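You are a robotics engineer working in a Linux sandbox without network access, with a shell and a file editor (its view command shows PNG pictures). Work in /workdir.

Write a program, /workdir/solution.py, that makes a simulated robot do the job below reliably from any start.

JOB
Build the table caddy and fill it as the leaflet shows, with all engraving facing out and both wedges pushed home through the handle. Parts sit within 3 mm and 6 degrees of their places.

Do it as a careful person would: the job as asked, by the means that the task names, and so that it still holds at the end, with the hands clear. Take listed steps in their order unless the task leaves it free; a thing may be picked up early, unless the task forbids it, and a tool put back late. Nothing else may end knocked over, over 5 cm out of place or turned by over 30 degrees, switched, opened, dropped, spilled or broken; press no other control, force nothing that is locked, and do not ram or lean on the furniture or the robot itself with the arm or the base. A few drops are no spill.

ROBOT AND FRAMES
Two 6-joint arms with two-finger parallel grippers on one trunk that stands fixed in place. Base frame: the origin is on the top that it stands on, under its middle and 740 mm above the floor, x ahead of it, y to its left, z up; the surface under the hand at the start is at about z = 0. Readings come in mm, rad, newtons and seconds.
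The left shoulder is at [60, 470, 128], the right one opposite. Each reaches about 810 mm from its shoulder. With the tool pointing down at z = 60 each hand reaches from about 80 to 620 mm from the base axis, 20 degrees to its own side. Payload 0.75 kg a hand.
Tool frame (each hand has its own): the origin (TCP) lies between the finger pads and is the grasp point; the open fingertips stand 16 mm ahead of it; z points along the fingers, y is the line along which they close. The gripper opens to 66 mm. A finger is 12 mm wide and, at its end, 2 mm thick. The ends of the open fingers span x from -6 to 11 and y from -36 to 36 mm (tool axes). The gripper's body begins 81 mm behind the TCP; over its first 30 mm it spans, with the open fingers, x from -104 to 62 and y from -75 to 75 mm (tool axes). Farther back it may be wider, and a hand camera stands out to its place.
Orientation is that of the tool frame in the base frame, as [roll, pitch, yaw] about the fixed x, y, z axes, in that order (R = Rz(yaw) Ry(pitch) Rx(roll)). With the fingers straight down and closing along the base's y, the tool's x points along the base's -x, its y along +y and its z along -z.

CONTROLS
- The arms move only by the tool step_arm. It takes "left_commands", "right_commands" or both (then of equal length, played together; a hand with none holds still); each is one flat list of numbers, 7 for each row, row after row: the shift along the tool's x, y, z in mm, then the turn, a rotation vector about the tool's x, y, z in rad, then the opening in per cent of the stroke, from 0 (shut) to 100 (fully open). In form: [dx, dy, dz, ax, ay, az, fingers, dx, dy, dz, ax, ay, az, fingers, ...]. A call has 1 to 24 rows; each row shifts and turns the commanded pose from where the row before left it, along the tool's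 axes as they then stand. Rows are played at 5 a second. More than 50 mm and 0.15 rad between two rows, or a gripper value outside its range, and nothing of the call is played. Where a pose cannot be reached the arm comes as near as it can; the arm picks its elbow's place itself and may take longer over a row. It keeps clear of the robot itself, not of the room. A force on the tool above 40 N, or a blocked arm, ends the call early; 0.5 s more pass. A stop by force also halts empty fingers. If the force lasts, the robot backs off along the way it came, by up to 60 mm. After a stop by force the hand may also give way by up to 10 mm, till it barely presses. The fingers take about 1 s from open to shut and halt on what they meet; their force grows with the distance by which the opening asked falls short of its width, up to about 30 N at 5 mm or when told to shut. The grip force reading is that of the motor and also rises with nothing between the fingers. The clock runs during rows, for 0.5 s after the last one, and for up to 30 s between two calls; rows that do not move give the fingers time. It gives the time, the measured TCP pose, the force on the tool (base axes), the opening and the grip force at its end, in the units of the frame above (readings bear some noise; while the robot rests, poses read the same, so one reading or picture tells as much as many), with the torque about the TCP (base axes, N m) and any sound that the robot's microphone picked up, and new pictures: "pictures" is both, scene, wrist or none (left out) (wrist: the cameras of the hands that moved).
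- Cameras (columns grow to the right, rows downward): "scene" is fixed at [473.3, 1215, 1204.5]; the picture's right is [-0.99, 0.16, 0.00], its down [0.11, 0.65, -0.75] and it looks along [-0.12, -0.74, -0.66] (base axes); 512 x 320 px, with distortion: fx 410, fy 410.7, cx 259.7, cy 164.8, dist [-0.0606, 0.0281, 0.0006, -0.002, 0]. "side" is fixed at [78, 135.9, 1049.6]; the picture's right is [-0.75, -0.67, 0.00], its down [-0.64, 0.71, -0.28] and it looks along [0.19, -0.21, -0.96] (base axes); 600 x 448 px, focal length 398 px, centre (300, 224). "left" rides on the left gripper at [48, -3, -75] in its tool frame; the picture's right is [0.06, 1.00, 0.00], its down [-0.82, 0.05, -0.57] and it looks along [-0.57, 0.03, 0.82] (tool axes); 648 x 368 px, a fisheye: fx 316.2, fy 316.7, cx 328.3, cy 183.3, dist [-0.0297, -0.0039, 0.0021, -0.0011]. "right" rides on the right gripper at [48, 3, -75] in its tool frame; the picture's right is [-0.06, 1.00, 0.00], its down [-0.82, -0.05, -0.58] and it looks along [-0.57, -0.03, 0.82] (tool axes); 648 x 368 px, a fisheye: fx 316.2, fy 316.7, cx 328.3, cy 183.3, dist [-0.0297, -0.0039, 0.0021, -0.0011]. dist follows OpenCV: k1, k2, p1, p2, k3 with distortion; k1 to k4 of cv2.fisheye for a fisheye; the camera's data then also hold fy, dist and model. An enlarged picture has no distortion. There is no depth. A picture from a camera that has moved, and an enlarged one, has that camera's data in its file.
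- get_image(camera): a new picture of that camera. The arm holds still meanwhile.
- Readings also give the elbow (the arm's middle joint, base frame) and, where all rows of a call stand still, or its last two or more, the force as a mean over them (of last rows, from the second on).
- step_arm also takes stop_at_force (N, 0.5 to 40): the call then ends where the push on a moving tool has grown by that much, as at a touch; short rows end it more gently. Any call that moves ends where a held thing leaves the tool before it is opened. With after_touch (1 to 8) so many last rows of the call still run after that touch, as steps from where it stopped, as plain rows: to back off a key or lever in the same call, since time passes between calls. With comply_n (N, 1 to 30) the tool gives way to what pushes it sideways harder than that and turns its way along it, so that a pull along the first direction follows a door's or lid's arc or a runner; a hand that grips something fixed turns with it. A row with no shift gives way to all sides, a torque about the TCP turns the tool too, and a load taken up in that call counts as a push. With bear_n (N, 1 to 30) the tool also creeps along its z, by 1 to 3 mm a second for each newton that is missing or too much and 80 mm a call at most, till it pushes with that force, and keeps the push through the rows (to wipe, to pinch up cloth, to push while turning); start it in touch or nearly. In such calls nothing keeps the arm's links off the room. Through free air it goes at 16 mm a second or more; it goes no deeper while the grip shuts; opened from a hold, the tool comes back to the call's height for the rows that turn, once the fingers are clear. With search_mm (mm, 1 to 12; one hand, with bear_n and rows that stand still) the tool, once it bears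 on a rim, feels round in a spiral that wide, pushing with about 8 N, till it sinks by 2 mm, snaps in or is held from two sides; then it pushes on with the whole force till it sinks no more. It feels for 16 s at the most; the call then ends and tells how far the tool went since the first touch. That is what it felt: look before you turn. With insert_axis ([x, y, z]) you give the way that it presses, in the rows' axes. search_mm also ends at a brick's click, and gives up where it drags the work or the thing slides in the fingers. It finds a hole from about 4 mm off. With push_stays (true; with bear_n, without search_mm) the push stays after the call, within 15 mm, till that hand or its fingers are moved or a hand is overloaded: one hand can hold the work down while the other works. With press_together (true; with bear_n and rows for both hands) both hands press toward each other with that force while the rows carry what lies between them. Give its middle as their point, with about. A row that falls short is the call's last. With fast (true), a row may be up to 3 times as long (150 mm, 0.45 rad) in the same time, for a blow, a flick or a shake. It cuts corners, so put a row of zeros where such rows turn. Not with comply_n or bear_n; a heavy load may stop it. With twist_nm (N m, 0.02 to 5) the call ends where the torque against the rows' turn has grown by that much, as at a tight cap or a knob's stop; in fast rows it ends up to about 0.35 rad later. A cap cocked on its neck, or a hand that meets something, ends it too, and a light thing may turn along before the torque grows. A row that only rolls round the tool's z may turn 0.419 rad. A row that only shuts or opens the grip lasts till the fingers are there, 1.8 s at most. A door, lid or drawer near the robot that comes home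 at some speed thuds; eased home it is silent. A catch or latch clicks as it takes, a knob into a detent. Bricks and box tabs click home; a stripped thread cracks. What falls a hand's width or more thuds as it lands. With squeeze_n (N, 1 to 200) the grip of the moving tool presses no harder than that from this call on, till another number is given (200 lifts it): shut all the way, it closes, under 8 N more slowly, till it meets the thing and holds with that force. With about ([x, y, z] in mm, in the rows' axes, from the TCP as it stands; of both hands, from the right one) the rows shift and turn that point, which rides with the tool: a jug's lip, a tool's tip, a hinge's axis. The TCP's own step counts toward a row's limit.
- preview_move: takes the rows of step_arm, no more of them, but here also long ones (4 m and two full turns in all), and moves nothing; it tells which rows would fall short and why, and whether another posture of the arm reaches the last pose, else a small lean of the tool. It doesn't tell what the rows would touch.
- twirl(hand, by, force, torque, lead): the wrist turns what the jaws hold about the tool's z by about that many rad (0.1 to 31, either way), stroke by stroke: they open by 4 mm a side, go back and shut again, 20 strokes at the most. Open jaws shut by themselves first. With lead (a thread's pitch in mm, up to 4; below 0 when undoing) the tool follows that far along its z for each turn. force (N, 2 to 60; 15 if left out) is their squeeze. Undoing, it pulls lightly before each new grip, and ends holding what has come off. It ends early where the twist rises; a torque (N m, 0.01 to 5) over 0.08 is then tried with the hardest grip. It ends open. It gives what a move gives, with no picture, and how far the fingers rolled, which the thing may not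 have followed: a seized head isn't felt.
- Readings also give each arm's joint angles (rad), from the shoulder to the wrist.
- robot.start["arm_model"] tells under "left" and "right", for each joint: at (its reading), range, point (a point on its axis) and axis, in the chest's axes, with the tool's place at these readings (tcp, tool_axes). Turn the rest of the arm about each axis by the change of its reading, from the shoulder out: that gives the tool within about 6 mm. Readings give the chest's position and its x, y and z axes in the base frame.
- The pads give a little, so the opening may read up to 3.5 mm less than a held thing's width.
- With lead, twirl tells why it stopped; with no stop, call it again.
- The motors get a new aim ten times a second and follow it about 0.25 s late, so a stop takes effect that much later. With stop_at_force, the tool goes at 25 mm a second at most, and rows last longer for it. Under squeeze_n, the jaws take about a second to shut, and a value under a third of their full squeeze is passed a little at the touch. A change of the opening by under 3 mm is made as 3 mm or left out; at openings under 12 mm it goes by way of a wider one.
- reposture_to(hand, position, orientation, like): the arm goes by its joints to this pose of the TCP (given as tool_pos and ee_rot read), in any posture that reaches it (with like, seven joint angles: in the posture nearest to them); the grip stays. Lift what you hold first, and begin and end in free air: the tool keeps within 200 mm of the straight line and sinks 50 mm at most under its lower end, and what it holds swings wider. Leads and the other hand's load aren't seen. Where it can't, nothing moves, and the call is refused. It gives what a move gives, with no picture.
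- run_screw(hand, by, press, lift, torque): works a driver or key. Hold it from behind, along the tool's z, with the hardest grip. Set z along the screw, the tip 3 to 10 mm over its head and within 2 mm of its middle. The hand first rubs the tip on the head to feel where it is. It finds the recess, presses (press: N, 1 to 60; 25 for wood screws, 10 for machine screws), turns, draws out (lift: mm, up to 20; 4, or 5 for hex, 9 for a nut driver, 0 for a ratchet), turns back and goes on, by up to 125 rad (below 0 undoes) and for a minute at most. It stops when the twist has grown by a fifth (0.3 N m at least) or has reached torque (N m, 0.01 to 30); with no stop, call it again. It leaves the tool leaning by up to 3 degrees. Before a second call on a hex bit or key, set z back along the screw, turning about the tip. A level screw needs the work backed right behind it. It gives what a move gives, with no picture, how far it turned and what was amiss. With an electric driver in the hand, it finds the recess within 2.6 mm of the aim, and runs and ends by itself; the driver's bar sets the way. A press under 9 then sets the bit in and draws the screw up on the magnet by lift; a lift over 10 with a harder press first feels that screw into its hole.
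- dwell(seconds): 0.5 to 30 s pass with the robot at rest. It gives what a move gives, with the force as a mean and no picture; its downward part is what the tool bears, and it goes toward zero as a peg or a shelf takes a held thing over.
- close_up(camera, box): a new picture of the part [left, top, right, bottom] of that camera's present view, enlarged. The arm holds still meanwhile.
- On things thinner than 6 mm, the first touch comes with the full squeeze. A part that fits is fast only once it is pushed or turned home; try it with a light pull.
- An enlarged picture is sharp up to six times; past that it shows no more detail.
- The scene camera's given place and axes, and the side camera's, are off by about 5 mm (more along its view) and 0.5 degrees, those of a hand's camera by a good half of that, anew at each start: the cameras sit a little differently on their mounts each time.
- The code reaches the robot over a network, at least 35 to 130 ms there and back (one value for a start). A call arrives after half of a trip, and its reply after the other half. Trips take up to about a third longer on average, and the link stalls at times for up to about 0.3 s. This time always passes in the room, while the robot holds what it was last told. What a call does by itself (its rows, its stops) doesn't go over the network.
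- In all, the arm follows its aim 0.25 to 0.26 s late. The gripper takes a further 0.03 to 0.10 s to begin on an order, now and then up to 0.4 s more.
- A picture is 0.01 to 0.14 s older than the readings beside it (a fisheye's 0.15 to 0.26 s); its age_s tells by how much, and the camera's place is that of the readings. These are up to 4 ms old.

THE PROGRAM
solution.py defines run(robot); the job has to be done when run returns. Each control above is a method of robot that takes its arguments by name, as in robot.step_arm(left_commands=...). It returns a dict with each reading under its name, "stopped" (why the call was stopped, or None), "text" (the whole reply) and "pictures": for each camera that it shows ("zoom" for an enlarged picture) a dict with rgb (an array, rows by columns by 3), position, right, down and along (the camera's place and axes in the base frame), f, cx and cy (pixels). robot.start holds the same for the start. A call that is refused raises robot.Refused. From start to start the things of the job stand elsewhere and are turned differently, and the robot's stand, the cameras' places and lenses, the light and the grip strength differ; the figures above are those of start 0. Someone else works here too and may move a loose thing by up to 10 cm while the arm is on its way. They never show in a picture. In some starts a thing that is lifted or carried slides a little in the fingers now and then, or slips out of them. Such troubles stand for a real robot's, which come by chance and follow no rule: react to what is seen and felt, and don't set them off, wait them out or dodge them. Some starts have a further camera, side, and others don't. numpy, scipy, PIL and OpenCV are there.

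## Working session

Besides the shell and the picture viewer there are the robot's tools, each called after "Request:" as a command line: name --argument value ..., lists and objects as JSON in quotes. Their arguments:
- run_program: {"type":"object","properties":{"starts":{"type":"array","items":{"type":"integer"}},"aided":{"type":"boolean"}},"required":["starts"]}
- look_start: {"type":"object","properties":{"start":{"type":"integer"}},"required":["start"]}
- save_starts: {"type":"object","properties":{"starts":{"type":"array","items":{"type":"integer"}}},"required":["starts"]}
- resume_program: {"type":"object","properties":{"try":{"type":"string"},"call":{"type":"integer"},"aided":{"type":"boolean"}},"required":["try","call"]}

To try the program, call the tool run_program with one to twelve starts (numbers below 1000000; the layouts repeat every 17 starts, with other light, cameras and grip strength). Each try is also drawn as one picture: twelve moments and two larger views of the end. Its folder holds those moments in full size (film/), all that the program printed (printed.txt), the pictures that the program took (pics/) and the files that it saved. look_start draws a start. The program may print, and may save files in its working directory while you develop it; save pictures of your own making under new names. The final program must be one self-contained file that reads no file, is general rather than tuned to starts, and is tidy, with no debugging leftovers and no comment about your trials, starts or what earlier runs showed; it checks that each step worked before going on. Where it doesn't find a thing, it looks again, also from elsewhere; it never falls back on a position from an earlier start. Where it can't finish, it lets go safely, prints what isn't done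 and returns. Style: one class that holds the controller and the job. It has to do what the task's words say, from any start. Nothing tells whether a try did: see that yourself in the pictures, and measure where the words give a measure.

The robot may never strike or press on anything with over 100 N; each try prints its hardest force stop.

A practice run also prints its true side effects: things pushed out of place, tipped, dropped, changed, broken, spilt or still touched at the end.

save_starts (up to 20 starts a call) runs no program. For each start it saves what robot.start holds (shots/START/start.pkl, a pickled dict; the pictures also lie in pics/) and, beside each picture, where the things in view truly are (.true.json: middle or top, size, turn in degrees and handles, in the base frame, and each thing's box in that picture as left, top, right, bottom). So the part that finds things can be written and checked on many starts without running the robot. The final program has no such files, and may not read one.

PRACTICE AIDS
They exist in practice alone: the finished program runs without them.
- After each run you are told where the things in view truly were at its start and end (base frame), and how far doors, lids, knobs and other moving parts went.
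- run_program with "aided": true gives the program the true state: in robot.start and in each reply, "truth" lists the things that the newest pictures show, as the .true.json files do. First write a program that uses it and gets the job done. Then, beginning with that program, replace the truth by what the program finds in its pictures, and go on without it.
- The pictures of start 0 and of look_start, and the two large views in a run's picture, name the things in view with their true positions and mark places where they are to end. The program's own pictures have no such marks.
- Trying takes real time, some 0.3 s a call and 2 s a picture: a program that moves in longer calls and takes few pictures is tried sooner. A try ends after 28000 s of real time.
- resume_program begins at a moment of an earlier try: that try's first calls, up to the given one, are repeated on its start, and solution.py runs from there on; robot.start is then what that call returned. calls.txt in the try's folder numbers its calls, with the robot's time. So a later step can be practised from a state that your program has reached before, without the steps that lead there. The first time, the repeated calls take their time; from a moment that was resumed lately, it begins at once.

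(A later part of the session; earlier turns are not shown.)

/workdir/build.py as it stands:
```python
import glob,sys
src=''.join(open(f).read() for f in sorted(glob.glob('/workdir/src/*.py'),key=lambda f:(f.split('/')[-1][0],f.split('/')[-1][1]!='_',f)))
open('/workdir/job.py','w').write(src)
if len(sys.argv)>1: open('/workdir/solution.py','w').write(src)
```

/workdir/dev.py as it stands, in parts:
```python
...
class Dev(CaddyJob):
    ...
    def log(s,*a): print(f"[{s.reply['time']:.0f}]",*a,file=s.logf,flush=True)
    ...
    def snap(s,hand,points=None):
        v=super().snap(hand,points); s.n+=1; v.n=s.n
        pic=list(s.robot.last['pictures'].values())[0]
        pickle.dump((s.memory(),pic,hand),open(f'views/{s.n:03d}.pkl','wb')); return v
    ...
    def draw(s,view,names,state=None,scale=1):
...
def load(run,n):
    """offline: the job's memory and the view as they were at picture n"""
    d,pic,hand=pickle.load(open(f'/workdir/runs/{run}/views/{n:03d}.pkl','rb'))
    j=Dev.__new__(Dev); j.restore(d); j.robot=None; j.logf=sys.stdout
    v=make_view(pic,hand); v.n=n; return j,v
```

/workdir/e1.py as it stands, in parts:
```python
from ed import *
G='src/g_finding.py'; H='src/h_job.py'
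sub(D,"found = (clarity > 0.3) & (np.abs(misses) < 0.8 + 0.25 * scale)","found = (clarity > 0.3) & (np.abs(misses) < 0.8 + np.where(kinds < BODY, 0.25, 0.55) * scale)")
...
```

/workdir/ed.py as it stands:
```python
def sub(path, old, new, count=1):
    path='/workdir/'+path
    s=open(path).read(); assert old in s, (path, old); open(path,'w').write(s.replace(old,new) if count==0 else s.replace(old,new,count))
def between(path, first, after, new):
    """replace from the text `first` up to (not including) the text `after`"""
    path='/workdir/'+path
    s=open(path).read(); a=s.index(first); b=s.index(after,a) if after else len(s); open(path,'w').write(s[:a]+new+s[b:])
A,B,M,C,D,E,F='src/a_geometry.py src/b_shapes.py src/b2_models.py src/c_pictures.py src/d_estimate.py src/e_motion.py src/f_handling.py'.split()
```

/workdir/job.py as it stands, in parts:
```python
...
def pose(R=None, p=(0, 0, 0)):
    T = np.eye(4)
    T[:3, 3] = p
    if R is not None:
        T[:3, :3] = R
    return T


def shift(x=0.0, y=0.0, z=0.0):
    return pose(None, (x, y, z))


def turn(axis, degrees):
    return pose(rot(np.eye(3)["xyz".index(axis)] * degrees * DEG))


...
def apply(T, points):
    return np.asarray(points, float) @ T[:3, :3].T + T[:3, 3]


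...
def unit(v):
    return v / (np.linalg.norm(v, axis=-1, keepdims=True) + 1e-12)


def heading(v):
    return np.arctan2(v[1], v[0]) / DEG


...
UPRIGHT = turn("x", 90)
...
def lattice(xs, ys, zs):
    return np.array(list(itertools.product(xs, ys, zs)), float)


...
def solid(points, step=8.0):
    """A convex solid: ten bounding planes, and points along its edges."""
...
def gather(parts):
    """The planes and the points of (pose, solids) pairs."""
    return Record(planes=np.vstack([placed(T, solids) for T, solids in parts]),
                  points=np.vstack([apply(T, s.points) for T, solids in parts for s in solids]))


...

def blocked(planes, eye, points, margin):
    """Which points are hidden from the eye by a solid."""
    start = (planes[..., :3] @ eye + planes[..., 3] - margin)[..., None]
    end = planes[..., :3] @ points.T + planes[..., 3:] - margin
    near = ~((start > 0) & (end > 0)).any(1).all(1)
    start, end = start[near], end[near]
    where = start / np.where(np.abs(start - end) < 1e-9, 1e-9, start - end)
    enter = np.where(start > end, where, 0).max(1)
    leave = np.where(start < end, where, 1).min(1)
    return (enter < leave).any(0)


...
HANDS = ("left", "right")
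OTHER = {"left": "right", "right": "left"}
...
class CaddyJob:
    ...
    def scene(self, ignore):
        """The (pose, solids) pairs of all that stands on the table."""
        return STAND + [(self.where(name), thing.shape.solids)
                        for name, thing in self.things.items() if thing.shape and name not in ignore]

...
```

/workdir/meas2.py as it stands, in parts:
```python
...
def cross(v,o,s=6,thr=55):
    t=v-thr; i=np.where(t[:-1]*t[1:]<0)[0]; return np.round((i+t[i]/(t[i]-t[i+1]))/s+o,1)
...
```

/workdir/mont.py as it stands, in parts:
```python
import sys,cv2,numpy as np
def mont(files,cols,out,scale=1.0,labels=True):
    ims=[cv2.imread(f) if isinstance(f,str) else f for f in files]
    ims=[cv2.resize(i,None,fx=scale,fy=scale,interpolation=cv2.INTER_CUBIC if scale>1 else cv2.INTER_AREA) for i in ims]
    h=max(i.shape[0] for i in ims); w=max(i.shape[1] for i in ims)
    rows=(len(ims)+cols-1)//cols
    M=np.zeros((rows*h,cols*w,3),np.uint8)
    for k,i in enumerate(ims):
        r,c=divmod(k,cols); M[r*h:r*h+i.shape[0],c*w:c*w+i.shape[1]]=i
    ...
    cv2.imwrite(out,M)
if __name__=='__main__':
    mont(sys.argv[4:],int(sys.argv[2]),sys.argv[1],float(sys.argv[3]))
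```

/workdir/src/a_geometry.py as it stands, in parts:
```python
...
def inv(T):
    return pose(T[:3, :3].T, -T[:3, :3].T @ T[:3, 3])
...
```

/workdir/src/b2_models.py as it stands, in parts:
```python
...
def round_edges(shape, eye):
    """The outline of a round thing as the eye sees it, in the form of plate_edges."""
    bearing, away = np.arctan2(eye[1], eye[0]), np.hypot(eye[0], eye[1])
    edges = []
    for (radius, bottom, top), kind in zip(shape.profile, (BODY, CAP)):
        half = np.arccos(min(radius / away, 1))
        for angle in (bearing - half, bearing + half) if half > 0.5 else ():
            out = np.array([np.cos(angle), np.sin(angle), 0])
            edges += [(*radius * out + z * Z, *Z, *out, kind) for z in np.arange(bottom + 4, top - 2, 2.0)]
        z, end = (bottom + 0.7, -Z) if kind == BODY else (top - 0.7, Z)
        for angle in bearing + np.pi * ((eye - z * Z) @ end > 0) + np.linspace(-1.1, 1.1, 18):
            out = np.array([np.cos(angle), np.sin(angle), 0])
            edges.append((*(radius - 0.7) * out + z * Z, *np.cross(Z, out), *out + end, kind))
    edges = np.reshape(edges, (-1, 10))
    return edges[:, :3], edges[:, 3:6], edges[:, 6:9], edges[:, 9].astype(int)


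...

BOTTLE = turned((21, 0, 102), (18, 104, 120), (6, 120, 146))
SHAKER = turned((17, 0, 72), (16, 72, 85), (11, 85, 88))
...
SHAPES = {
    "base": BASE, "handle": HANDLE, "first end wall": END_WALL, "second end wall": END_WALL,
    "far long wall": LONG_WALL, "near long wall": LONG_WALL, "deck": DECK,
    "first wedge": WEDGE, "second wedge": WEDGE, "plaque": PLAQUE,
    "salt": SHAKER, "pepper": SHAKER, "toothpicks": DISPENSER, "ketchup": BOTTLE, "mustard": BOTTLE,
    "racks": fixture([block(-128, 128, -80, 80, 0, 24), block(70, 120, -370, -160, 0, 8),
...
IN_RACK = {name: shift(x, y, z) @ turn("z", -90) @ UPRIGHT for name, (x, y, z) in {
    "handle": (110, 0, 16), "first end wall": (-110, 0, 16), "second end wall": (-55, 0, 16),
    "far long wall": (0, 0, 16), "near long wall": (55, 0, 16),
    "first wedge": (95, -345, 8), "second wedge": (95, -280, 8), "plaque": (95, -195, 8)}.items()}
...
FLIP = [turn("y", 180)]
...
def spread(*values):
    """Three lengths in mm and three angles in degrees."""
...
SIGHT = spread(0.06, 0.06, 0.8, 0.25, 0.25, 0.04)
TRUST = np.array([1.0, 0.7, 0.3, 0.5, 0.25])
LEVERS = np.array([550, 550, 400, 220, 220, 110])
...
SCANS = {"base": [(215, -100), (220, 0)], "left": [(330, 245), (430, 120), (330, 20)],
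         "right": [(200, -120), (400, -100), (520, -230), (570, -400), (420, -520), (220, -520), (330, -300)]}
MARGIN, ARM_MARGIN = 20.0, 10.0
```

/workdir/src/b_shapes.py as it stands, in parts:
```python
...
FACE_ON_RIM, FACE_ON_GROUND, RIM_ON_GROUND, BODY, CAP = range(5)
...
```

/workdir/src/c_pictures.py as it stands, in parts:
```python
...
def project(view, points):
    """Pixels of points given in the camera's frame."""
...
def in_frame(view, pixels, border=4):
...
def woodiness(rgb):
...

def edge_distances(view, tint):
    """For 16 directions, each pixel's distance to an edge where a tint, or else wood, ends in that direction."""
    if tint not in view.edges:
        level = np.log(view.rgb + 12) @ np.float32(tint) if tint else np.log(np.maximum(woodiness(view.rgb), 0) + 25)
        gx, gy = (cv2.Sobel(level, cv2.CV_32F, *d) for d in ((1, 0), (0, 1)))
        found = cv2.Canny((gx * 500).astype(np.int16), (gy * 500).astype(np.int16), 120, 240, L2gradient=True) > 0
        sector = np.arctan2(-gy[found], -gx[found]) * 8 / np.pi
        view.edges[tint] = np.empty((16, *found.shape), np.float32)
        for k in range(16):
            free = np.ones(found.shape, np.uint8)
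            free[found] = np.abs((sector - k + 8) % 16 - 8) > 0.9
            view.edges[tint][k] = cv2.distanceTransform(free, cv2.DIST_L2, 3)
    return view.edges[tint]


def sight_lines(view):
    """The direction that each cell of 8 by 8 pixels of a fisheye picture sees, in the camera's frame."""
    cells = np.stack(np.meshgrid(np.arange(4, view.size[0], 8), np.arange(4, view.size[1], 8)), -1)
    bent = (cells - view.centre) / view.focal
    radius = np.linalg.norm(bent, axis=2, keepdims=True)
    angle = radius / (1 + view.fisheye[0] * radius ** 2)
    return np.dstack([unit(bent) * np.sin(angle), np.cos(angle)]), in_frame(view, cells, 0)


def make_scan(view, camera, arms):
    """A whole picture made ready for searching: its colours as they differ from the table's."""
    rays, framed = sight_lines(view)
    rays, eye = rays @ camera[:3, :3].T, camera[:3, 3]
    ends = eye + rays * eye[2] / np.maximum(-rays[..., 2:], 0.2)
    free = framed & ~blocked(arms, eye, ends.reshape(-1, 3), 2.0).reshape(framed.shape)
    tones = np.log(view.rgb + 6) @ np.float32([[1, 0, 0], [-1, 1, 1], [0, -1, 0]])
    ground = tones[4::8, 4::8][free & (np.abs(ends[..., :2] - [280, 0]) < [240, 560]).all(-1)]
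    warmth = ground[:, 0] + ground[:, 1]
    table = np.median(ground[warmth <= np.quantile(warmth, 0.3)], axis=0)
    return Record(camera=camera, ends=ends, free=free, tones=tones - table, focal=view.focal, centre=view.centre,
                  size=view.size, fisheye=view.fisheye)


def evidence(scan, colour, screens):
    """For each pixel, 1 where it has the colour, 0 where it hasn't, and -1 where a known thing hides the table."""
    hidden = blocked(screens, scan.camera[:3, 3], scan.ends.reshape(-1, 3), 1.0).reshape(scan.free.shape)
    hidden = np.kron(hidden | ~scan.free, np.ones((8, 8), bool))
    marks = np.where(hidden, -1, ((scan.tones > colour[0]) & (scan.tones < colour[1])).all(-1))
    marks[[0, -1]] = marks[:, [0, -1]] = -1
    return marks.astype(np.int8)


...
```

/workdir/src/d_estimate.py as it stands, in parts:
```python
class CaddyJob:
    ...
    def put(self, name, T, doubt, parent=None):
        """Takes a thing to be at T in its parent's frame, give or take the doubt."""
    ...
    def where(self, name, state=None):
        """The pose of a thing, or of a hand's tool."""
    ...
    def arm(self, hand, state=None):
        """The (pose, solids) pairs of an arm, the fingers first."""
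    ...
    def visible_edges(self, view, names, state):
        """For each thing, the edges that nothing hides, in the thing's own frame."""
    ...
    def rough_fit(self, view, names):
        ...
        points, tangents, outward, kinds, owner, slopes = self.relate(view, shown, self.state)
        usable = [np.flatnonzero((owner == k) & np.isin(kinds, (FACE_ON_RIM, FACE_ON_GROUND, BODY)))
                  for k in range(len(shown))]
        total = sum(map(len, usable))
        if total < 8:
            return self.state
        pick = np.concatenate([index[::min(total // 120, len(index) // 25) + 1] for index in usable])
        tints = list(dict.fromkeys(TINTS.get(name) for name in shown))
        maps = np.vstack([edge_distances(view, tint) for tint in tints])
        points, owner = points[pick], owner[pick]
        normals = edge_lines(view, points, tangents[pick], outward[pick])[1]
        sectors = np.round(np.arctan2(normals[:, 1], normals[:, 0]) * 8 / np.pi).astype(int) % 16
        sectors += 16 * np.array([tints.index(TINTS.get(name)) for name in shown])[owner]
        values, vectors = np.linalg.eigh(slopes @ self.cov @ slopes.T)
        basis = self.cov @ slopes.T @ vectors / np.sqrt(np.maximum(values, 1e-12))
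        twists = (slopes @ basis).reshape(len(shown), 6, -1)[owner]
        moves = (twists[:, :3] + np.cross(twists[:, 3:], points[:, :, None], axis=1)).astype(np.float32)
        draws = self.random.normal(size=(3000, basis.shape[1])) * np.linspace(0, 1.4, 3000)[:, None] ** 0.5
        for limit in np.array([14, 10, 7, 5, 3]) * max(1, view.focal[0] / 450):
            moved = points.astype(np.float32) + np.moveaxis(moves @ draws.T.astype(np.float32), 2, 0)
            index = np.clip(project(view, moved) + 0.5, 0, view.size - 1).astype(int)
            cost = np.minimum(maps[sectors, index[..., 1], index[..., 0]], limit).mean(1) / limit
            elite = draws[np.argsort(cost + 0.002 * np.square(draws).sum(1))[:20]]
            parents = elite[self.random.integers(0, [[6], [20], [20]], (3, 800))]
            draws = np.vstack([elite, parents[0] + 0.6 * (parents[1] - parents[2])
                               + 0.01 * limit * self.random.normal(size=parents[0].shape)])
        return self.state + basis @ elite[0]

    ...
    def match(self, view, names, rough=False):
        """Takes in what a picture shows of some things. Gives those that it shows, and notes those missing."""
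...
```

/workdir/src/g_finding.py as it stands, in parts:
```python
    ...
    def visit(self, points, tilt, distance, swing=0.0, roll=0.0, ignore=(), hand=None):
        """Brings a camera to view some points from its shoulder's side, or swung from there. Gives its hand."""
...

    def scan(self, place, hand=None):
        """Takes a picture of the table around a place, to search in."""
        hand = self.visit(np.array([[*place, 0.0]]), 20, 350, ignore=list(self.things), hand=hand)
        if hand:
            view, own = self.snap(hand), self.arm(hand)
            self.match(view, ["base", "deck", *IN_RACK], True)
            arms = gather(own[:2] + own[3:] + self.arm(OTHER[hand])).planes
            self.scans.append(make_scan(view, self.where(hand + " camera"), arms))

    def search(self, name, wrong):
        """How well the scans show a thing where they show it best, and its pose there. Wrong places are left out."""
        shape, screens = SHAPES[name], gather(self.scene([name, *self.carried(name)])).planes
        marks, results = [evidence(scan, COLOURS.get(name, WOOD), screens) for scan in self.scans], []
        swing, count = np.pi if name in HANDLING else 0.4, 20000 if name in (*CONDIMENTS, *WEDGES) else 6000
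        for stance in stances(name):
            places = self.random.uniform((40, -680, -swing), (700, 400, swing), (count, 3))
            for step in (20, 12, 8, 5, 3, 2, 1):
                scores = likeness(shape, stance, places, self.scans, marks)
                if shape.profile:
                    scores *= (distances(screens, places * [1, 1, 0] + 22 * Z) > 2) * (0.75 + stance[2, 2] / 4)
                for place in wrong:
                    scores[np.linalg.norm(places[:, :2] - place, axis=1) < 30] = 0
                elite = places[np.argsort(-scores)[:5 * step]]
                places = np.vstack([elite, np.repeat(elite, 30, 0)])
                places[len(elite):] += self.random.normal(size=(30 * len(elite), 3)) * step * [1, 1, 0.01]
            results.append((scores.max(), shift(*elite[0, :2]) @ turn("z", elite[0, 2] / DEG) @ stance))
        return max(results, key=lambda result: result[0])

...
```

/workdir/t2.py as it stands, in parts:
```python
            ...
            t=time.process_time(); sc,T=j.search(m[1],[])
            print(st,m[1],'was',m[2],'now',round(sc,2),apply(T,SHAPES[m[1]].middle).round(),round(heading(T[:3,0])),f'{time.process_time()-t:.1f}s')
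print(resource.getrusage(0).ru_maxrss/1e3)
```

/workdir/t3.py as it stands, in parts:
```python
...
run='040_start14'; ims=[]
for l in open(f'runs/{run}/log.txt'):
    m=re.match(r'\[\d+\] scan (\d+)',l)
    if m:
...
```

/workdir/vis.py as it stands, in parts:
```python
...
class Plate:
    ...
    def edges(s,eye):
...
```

View /workdir/v/a.png

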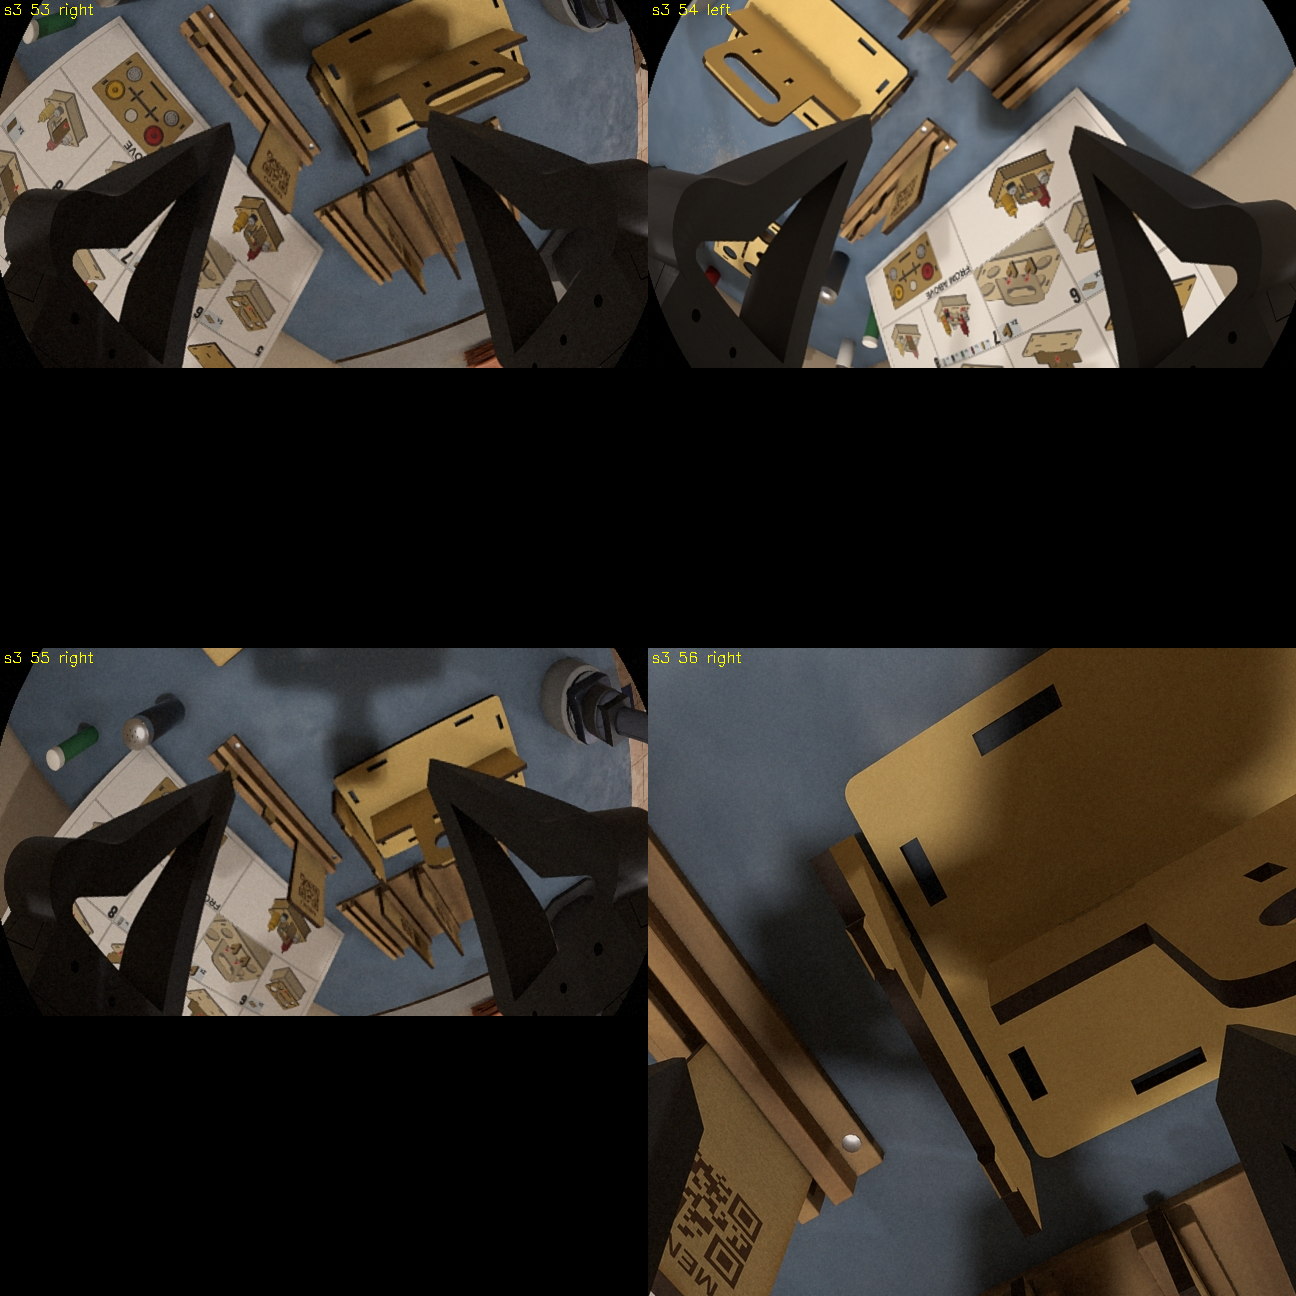

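```bash
cd /workdir && rm -rf v/src_ctx8 && cp -r src v/src_ctx8 && cat > e2.py <<'E'
from ed import *
G='src/g_finding.py'; H='src/h_job.py'
# --- geometry
sub(A,'''def blocked(planes, eye, points, margin):
    """Which points are hidden from the eye by a solid."""
''','''def first_cuts(planes, eye, points, margin):
    """The share of the way from the eye to each point that is free of solids."""
''')
sub(A,'''    return (enter < leave).any(0)
''','''    return np.where(enter < leave, enter, 1).min(0, initial=1)


def blocked(planes, eye, points, margin):
    return first_cuts(planes, eye, points, margin) < 1


def rest_heights(planes, points):
    """How far each of some clouds of points has to be raised to rest on the solids or on the table."""
    eye = np.r_[np.median(points[:, 0, :2], axis=0), 1e5]
    steps = np.arange(-250, 251, 5.0)
    heights = np.array([1 - first_cuts(planes, eye, lattice([eye[0] + step], eye[1] + steps, [0]), 0)
                        for step in steps]) * eye[2]
    index = np.clip((points[..., :2] - eye[:2] + 252.5) // 5, 0, 100).astype(int)
    return (heights[index[..., 0], index[..., 1]] - points[..., 2]).max(1)
''')
# --- round things
sub(M,'''for z in np.arange(bottom + 4, top - 2, 2.0)]
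        z, end = (bottom + 0.7, -Z) if kind == BODY else (top - 0.7, Z)
        for angle in bearing + np.pi * ((eye - z * Z) @ end > 0) + np.linspace(-1.1, 1.1, 18):
''','''for z in np.arange(bottom + 4, top - 2, 2.5)]
        z, end = (bottom + 0.7, -Z) if kind == BODY else (top - 0.7, Z)
        for angle in bearing + np.arange(-8, 39 if (eye - z * Z) @ end > 0 else 9) * 2 * np.pi / 47:
''')
sub(M,"(18, 104, 120), (6, 120, 146)","(18, 104, 121.5), (6, 121.5, 146)")
sub(M,"TRUST = np.array([1.0, 0.7, 0.3, 0.5, 0.25])","TRUST = np.array([1.0, 0.7, 0.3, 0.5, 0.4])")
sub(M,"(220, -520), (330, -300)]}","(220, -520), (250, -410),\n                   (330, -300)]}")
# --- pictures
between(C,"def edge_distances(","def sight_lines(",'''def edge_sectors(view, tint=None):
    """At each pixel where a tint, or else wood, ends: the direction in which it does, in 16ths of a turn."""
    level = np.log(view.rgb + 12) @ np.float32(tint) if tint else np.log(np.maximum(woodiness(view.rgb), 0) + 25)
    gx, gy = (cv2.Sobel(level, cv2.CV_32F, *d) for d in ((1, 0), (0, 1)))
    found = cv2.Canny((gx * 500).astype(np.int16), (gy * 500).astype(np.int16), 120, 240, L2gradient=True) > 0
    return np.where(found, np.arctan2(-gy, -gx) * 8 / np.pi, np.nan)


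def edge_distances(sectors):
    """For 16 directions, each pixel's distance to an edge of that direction."""
    found, maps = np.isfinite(sectors), np.empty((16, *sectors.shape), np.float16)
    for k in range(16):
        free = np.ones(found.shape, np.uint8)
        free[found] = np.abs((sectors[found] - k + 8) % 16 - 8) > 0.9
        maps[k] = np.minimum(cv2.distanceTransform(free, cv2.DIST_L2, 3), 99)
    return maps


''')
sub(D,"        maps = np.vstack([edge_distances(view, tint) for tint in tints])\n","""        view.edges.update({tint: edge_distances(edge_sectors(view, tint)) for tint in tints if tint not in view.edges})
        maps = np.vstack([view.edges[tint] for tint in tints])
""")
sub(D,"cost = np.minimum(maps[sectors, index[..., 1], index[..., 0]], limit).mean(1) / limit","cost = np.minimum(maps[sectors, index[..., 1], index[..., 0]].astype(float) / limit, 1).mean(1)")
sub(C,'''def make_scan(view, camera, arms):
    """A whole picture made ready for searching: its colours as they differ from the table's."""
''','''def make_scan(view, camera, arms, known):
    """A whole picture made ready for searching: its colours less the table's, and its edges off some known points."""
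''')
between(C,"    return Record(camera=camera, ends=ends","def evidence(",'''    pixels, explained = project(view, apply(inv(camera), known)).round().astype(int), np.zeros(tones.shape[:2])
    explained[tuple(pixels[in_frame(view, pixels)].T[::-1])] = 1
    sectors = np.where(cv2.dilate(explained, np.ones((5, 5))), np.nan, edge_sectors(view))
    return Record(camera=camera, ends=ends, free=free, tones=tones - table, sectors=sectors, focal=view.focal,
                  centre=view.centre, size=view.size, fisheye=view.fisheye)


''')
open('/workdir/'+C,'a').write('''def outline_gains(shape, R, middles, scan, maps, depths, limit):
    """For each of some poses of a plate, how much more of its outline a scan shows than it belies."""
    every = len(shape.points) // 50 + 1
    P, N = (shape.points[::every] - shape.middle).astype(np.float32), shape.normals[::every].astype(np.float32)
    axes = (R.transpose(0, 2, 1) @ scan.camera[:3, :3]).astype(np.float32)
    origins = apply(inv(scan.camera), middles).astype(np.float32)[:, None]
    eye = -origins @ axes.transpose(0, 2, 1)
    side = np.sign(eye[..., 2])
    points = P @ axes + origins + side[..., None] * axes[:, 2:] * shape.thick / 2
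    pixels = project(scan, points)
    along = project(scan, points + np.cross(Z, N).astype(np.float32) @ axes) - pixels
    sectors = np.round(np.arctan2(along[..., 1], along[..., 0]) * 8 / np.pi + 4 * side).astype(int) % 16
    x, y = np.moveaxis(np.clip(pixels + 0.5, 0, scan.size - 1).astype(int), 2, 0)
    seen = in_frame(scan, pixels) & (depths[y // 8, x // 8] > np.linalg.norm(points, axis=2) - 10)
    weights = seen * np.minimum(3 * np.abs(unit(eye)[..., 2]), 1) * np.where(((eye - P) * N).sum(2) > 0, 1, 0.5)
    return (weights * (0.7 - np.minimum(maps[sectors, y, x].astype(np.float32) / limit, 1))).mean(1)


''')
E
python3 e2.py; tail -c 400 src/c_pictures.py | cat -A | tail -5; grep -n -B3 -A2 "def outline_gains" src/c_pictures.py
```

```text
    seen = in_frame(scan, pixels) & (depths[y // 8, x // 8] > np.linalg.norm(points, axis=2) - 10)$
    weights = seen * np.minimum(3 * np.abs(unit(eye)[..., 2]), 1) * np.where(((eye - P) * N).sum(2) > 0, 1, 0.5)$
    return (weights * (0.7 - np.minimum(maps[sectors, y, x].astype(np.float32) / limit, 1))).mean(1)$
$
$
161-    return hits[:, 0] / (seen + doubt)[:, 0] * ((seen - hits) / (seen + doubt))[:, 1] ** 2
162-
163-
164:def outline_gains(shape, R, middles, scan, maps, depths, limit):
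165-    """For each of some poses of a plate, how much more of its outline a scan shows than it belies."""
166-    every = len(shape.points) // 50 + 1
```

```bash
cd /workdir && cat > e3.py <<'E'
from ed import *
G='src/g_finding.py'; H='src/h_job.py'
between(G,"    def scan(","    def search(",'''    def scan(self, place, hand=None, swing=0.0):
        """Takes a picture of the table around a place, to search in."""
        hand = self.visit(np.array([[*place, 0.0]]), 20 + abs(swing) / 3, 350, swing, ignore=list(self.things), hand=hand)
        if hand:
            view, own = self.snap(hand), self.arm(hand)
            shown = self.visible_edges(view, self.match(view, ["base", "deck", *IN_RACK], True), self.state)
            known = np.vstack([np.zeros(3), *(apply(self.where(name), edges[0]) for name, edges in shown.items())])
            arms = gather(own[:2] + own[3:] + self.arm(OTHER[hand])).planes
            self.scans.append(make_scan(view, self.where(hand + " camera"), arms, known))

    def scan_more(self, last):
        """Scans where a thing was last, from a new side, or else where the table has been seen least."""
        if last is not None:
            place = last[:2] + self.random.normal(size=2) * 8 * len(self.scans)
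            return self.scan(place, HANDS[len(self.scans) % 2], self.random.uniform(-50, 50))
        seen = np.vstack([np.zeros(3), *(scan.ends[scan.free] for scan in self.scans)])
        counts, xs, ys = np.histogram2d(seen[:, 0], seen[:, 1], (range(130, 610, 60), range(-610, 200, 60)))
        x, y = np.unravel_index(np.argmin((counts + 1) * self.random.uniform(1, 3, counts.shape)), counts.shape)
        self.scan((xs[x] + 30, ys[y] + 30))

    def search_fallen(self, name, last, wrong):
        """Searches for a plate by its outline, around its last pose and however it may lie or lean."""
        shape, count, noise = SHAPES[name], 16000, self.random.standard_t
        screens = gather(self.scene([name])).planes
        sights = [(scan, edge_distances(scan.sectors), scan.free * np.linalg.norm(scan.ends - scan.camera[:3, 3], axis=2)
                   * first_cuts(screens, scan.camera[:3, 3], scan.ends.reshape(-1, 3), 0).reshape(scan.free.shape))
                  for scan in self.scans[-6:]]
        angles = np.c_[heading(last[:3, 0]) + 20 * noise(1.5, count),
                       np.clip(self.random.uniform(-40, 220, count), 0, 180) + 3 * noise(3, count), 3 * noise(1, count)]
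        R = Rotation.from_euler("ZXZ", angles, degrees=True).as_matrix()
        middles = (apply(last, shape.middle) + 45 * noise(4, (count, 3))) * [1, 1, 0]
        corners = np.vstack([shape.points[::4], shape.covered]) - shape.middle
        middles[:, 2] = shape.thick / 2 * np.abs(R[:, 2, 2]) + rest_heights(
            screens, corners @ R.transpose(0, 2, 1) + middles[:, None])
        for step in (12, 9, 7, 5, 4, 3, 2, 1.5, 1, 0.5):
            scores = sum(outline_gains(shape, R, middles, *sight, 2 + step) for sight in sights) / len(sights)
            for place in wrong:
                scores[np.linalg.norm(middles - place, axis=1) < 12] = -1
            best = np.argsort(-scores)[:int(20 * step)]
            moves = self.random.normal(size=(20 * len(best), 6)) * step * spread(1, 1, 0.7, 1.2, 0.6, 0.6)
            moves *= self.random.uniform(size=(len(moves), 1)) * (np.arange(len(moves)) >= len(best))[:, None]
            R = np.tile(R[best], (20, 1, 1)) @ Rotation.from_rotvec(moves[:, 3:]).as_matrix()
            middles = np.tile(middles[best], (20, 1)) + moves[:, :3]
        T = pose(R[0], middles[0]) @ shift(*-shape.middle)
        return 3 * scores.max(), T @ FLIP[0] if name == "deck" and T[2, 2] < 0 else T

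''')
E
python3 e3.py && python3 build.py && cat > t4.py <<'E'
from dev import *
from mont import mont
import re,resource
def rescan(run,n):
    j,v=load(run,n); j.missing=set(); j.logf=open('/dev/null','w'); own=j.arm(v.hand)
    shown=j.visible_edges(v,j.match(v,["base","deck",*IN_RACK],True),j.state)
    known=np.vstack([np.zeros(3),*(apply(j.where(name),e[0]) for name,e in shown.items())])
    return j,v,make_scan(v,j.where(v.hand+' camera'),gather(own[:2]+own[3:]+j.arm(OTHER[v.hand])).planes,known)
if __name__=='__main__':
    run='040_start3'; ns=[int(m[1]) for l in open(f'runs/{run}/log.txt') if (m:=re.match(r'\[\d+\] scan (\d+)',l)) and int(m[1])>50]
    print(ns)
    S=[rescan(run,n) for n in (53,54,55)]
    j=S[-1][0]; j.scans=[s[2] for s in S]; name='first end wall'
    for k in range(4):
        last=shift(331,31,50)@turn('z',-90+10*k)@UPRIGHT
        t=time.process_time(); sc,T=j.search_fallen(name,last,[]); print(round(sc,2),apply(T,SHAPES[name].middle).round(1),T[:3,2],T[:3,0],f'{time.process_time()-t:.1f}s')
    ims=[]
    for jj,v,s in S:
        jj.put(name,T,np.zeros(6)); im=jj.draw(v,[name]); ims+=[im,np.repeat((np.isfinite(s.sectors)*255).astype(np.uint8)[...,None],3,2)]
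    mont(ims,2,'v/a.png',1); print(resource.getrusage(0).ru_maxrss/1e3)
E
python3 t4.py
```

```text
[53, 54, 55, 57, 58, 60, 61, 63, 64, 66, 67, 69, 70, 72, 73, 75, 76, 78, 79, 80, 81, 82, 84, 85, 87, 88, 90, 91, 93, 94, 96, 97, 99, 100, 102, 103, 105, 106, 107, 108, 109, 111, 112, 114, 115, 117, 118, 120, 121, 123, 124, 126, 127, 129, 130, 132, 133, 134, 135, 136, 138, 139, 141, 142, 144, 145, 147, 148, 150, 151, 153, 154, 156, 157, 159, 160]
0.4 [333.7  11.   28.2] [-1.    0.04  0.01] [-0.04 -1.   -0.  ] 1.9s
0.41 [332.9  10.6  28.5] [-1.    0.05  0.03] [-0.05 -1.   -0.01] 1.8s
0.39 [333.1  10.6  29.3] [-1.    0.05  0.01] [-0.05 -1.   -0.01] 1.8s
0.4 [333.7  11.7  27.2] [-1.    0.04  0.02] [-0.04 -1.   -0.02] 1.7s
254.128
```

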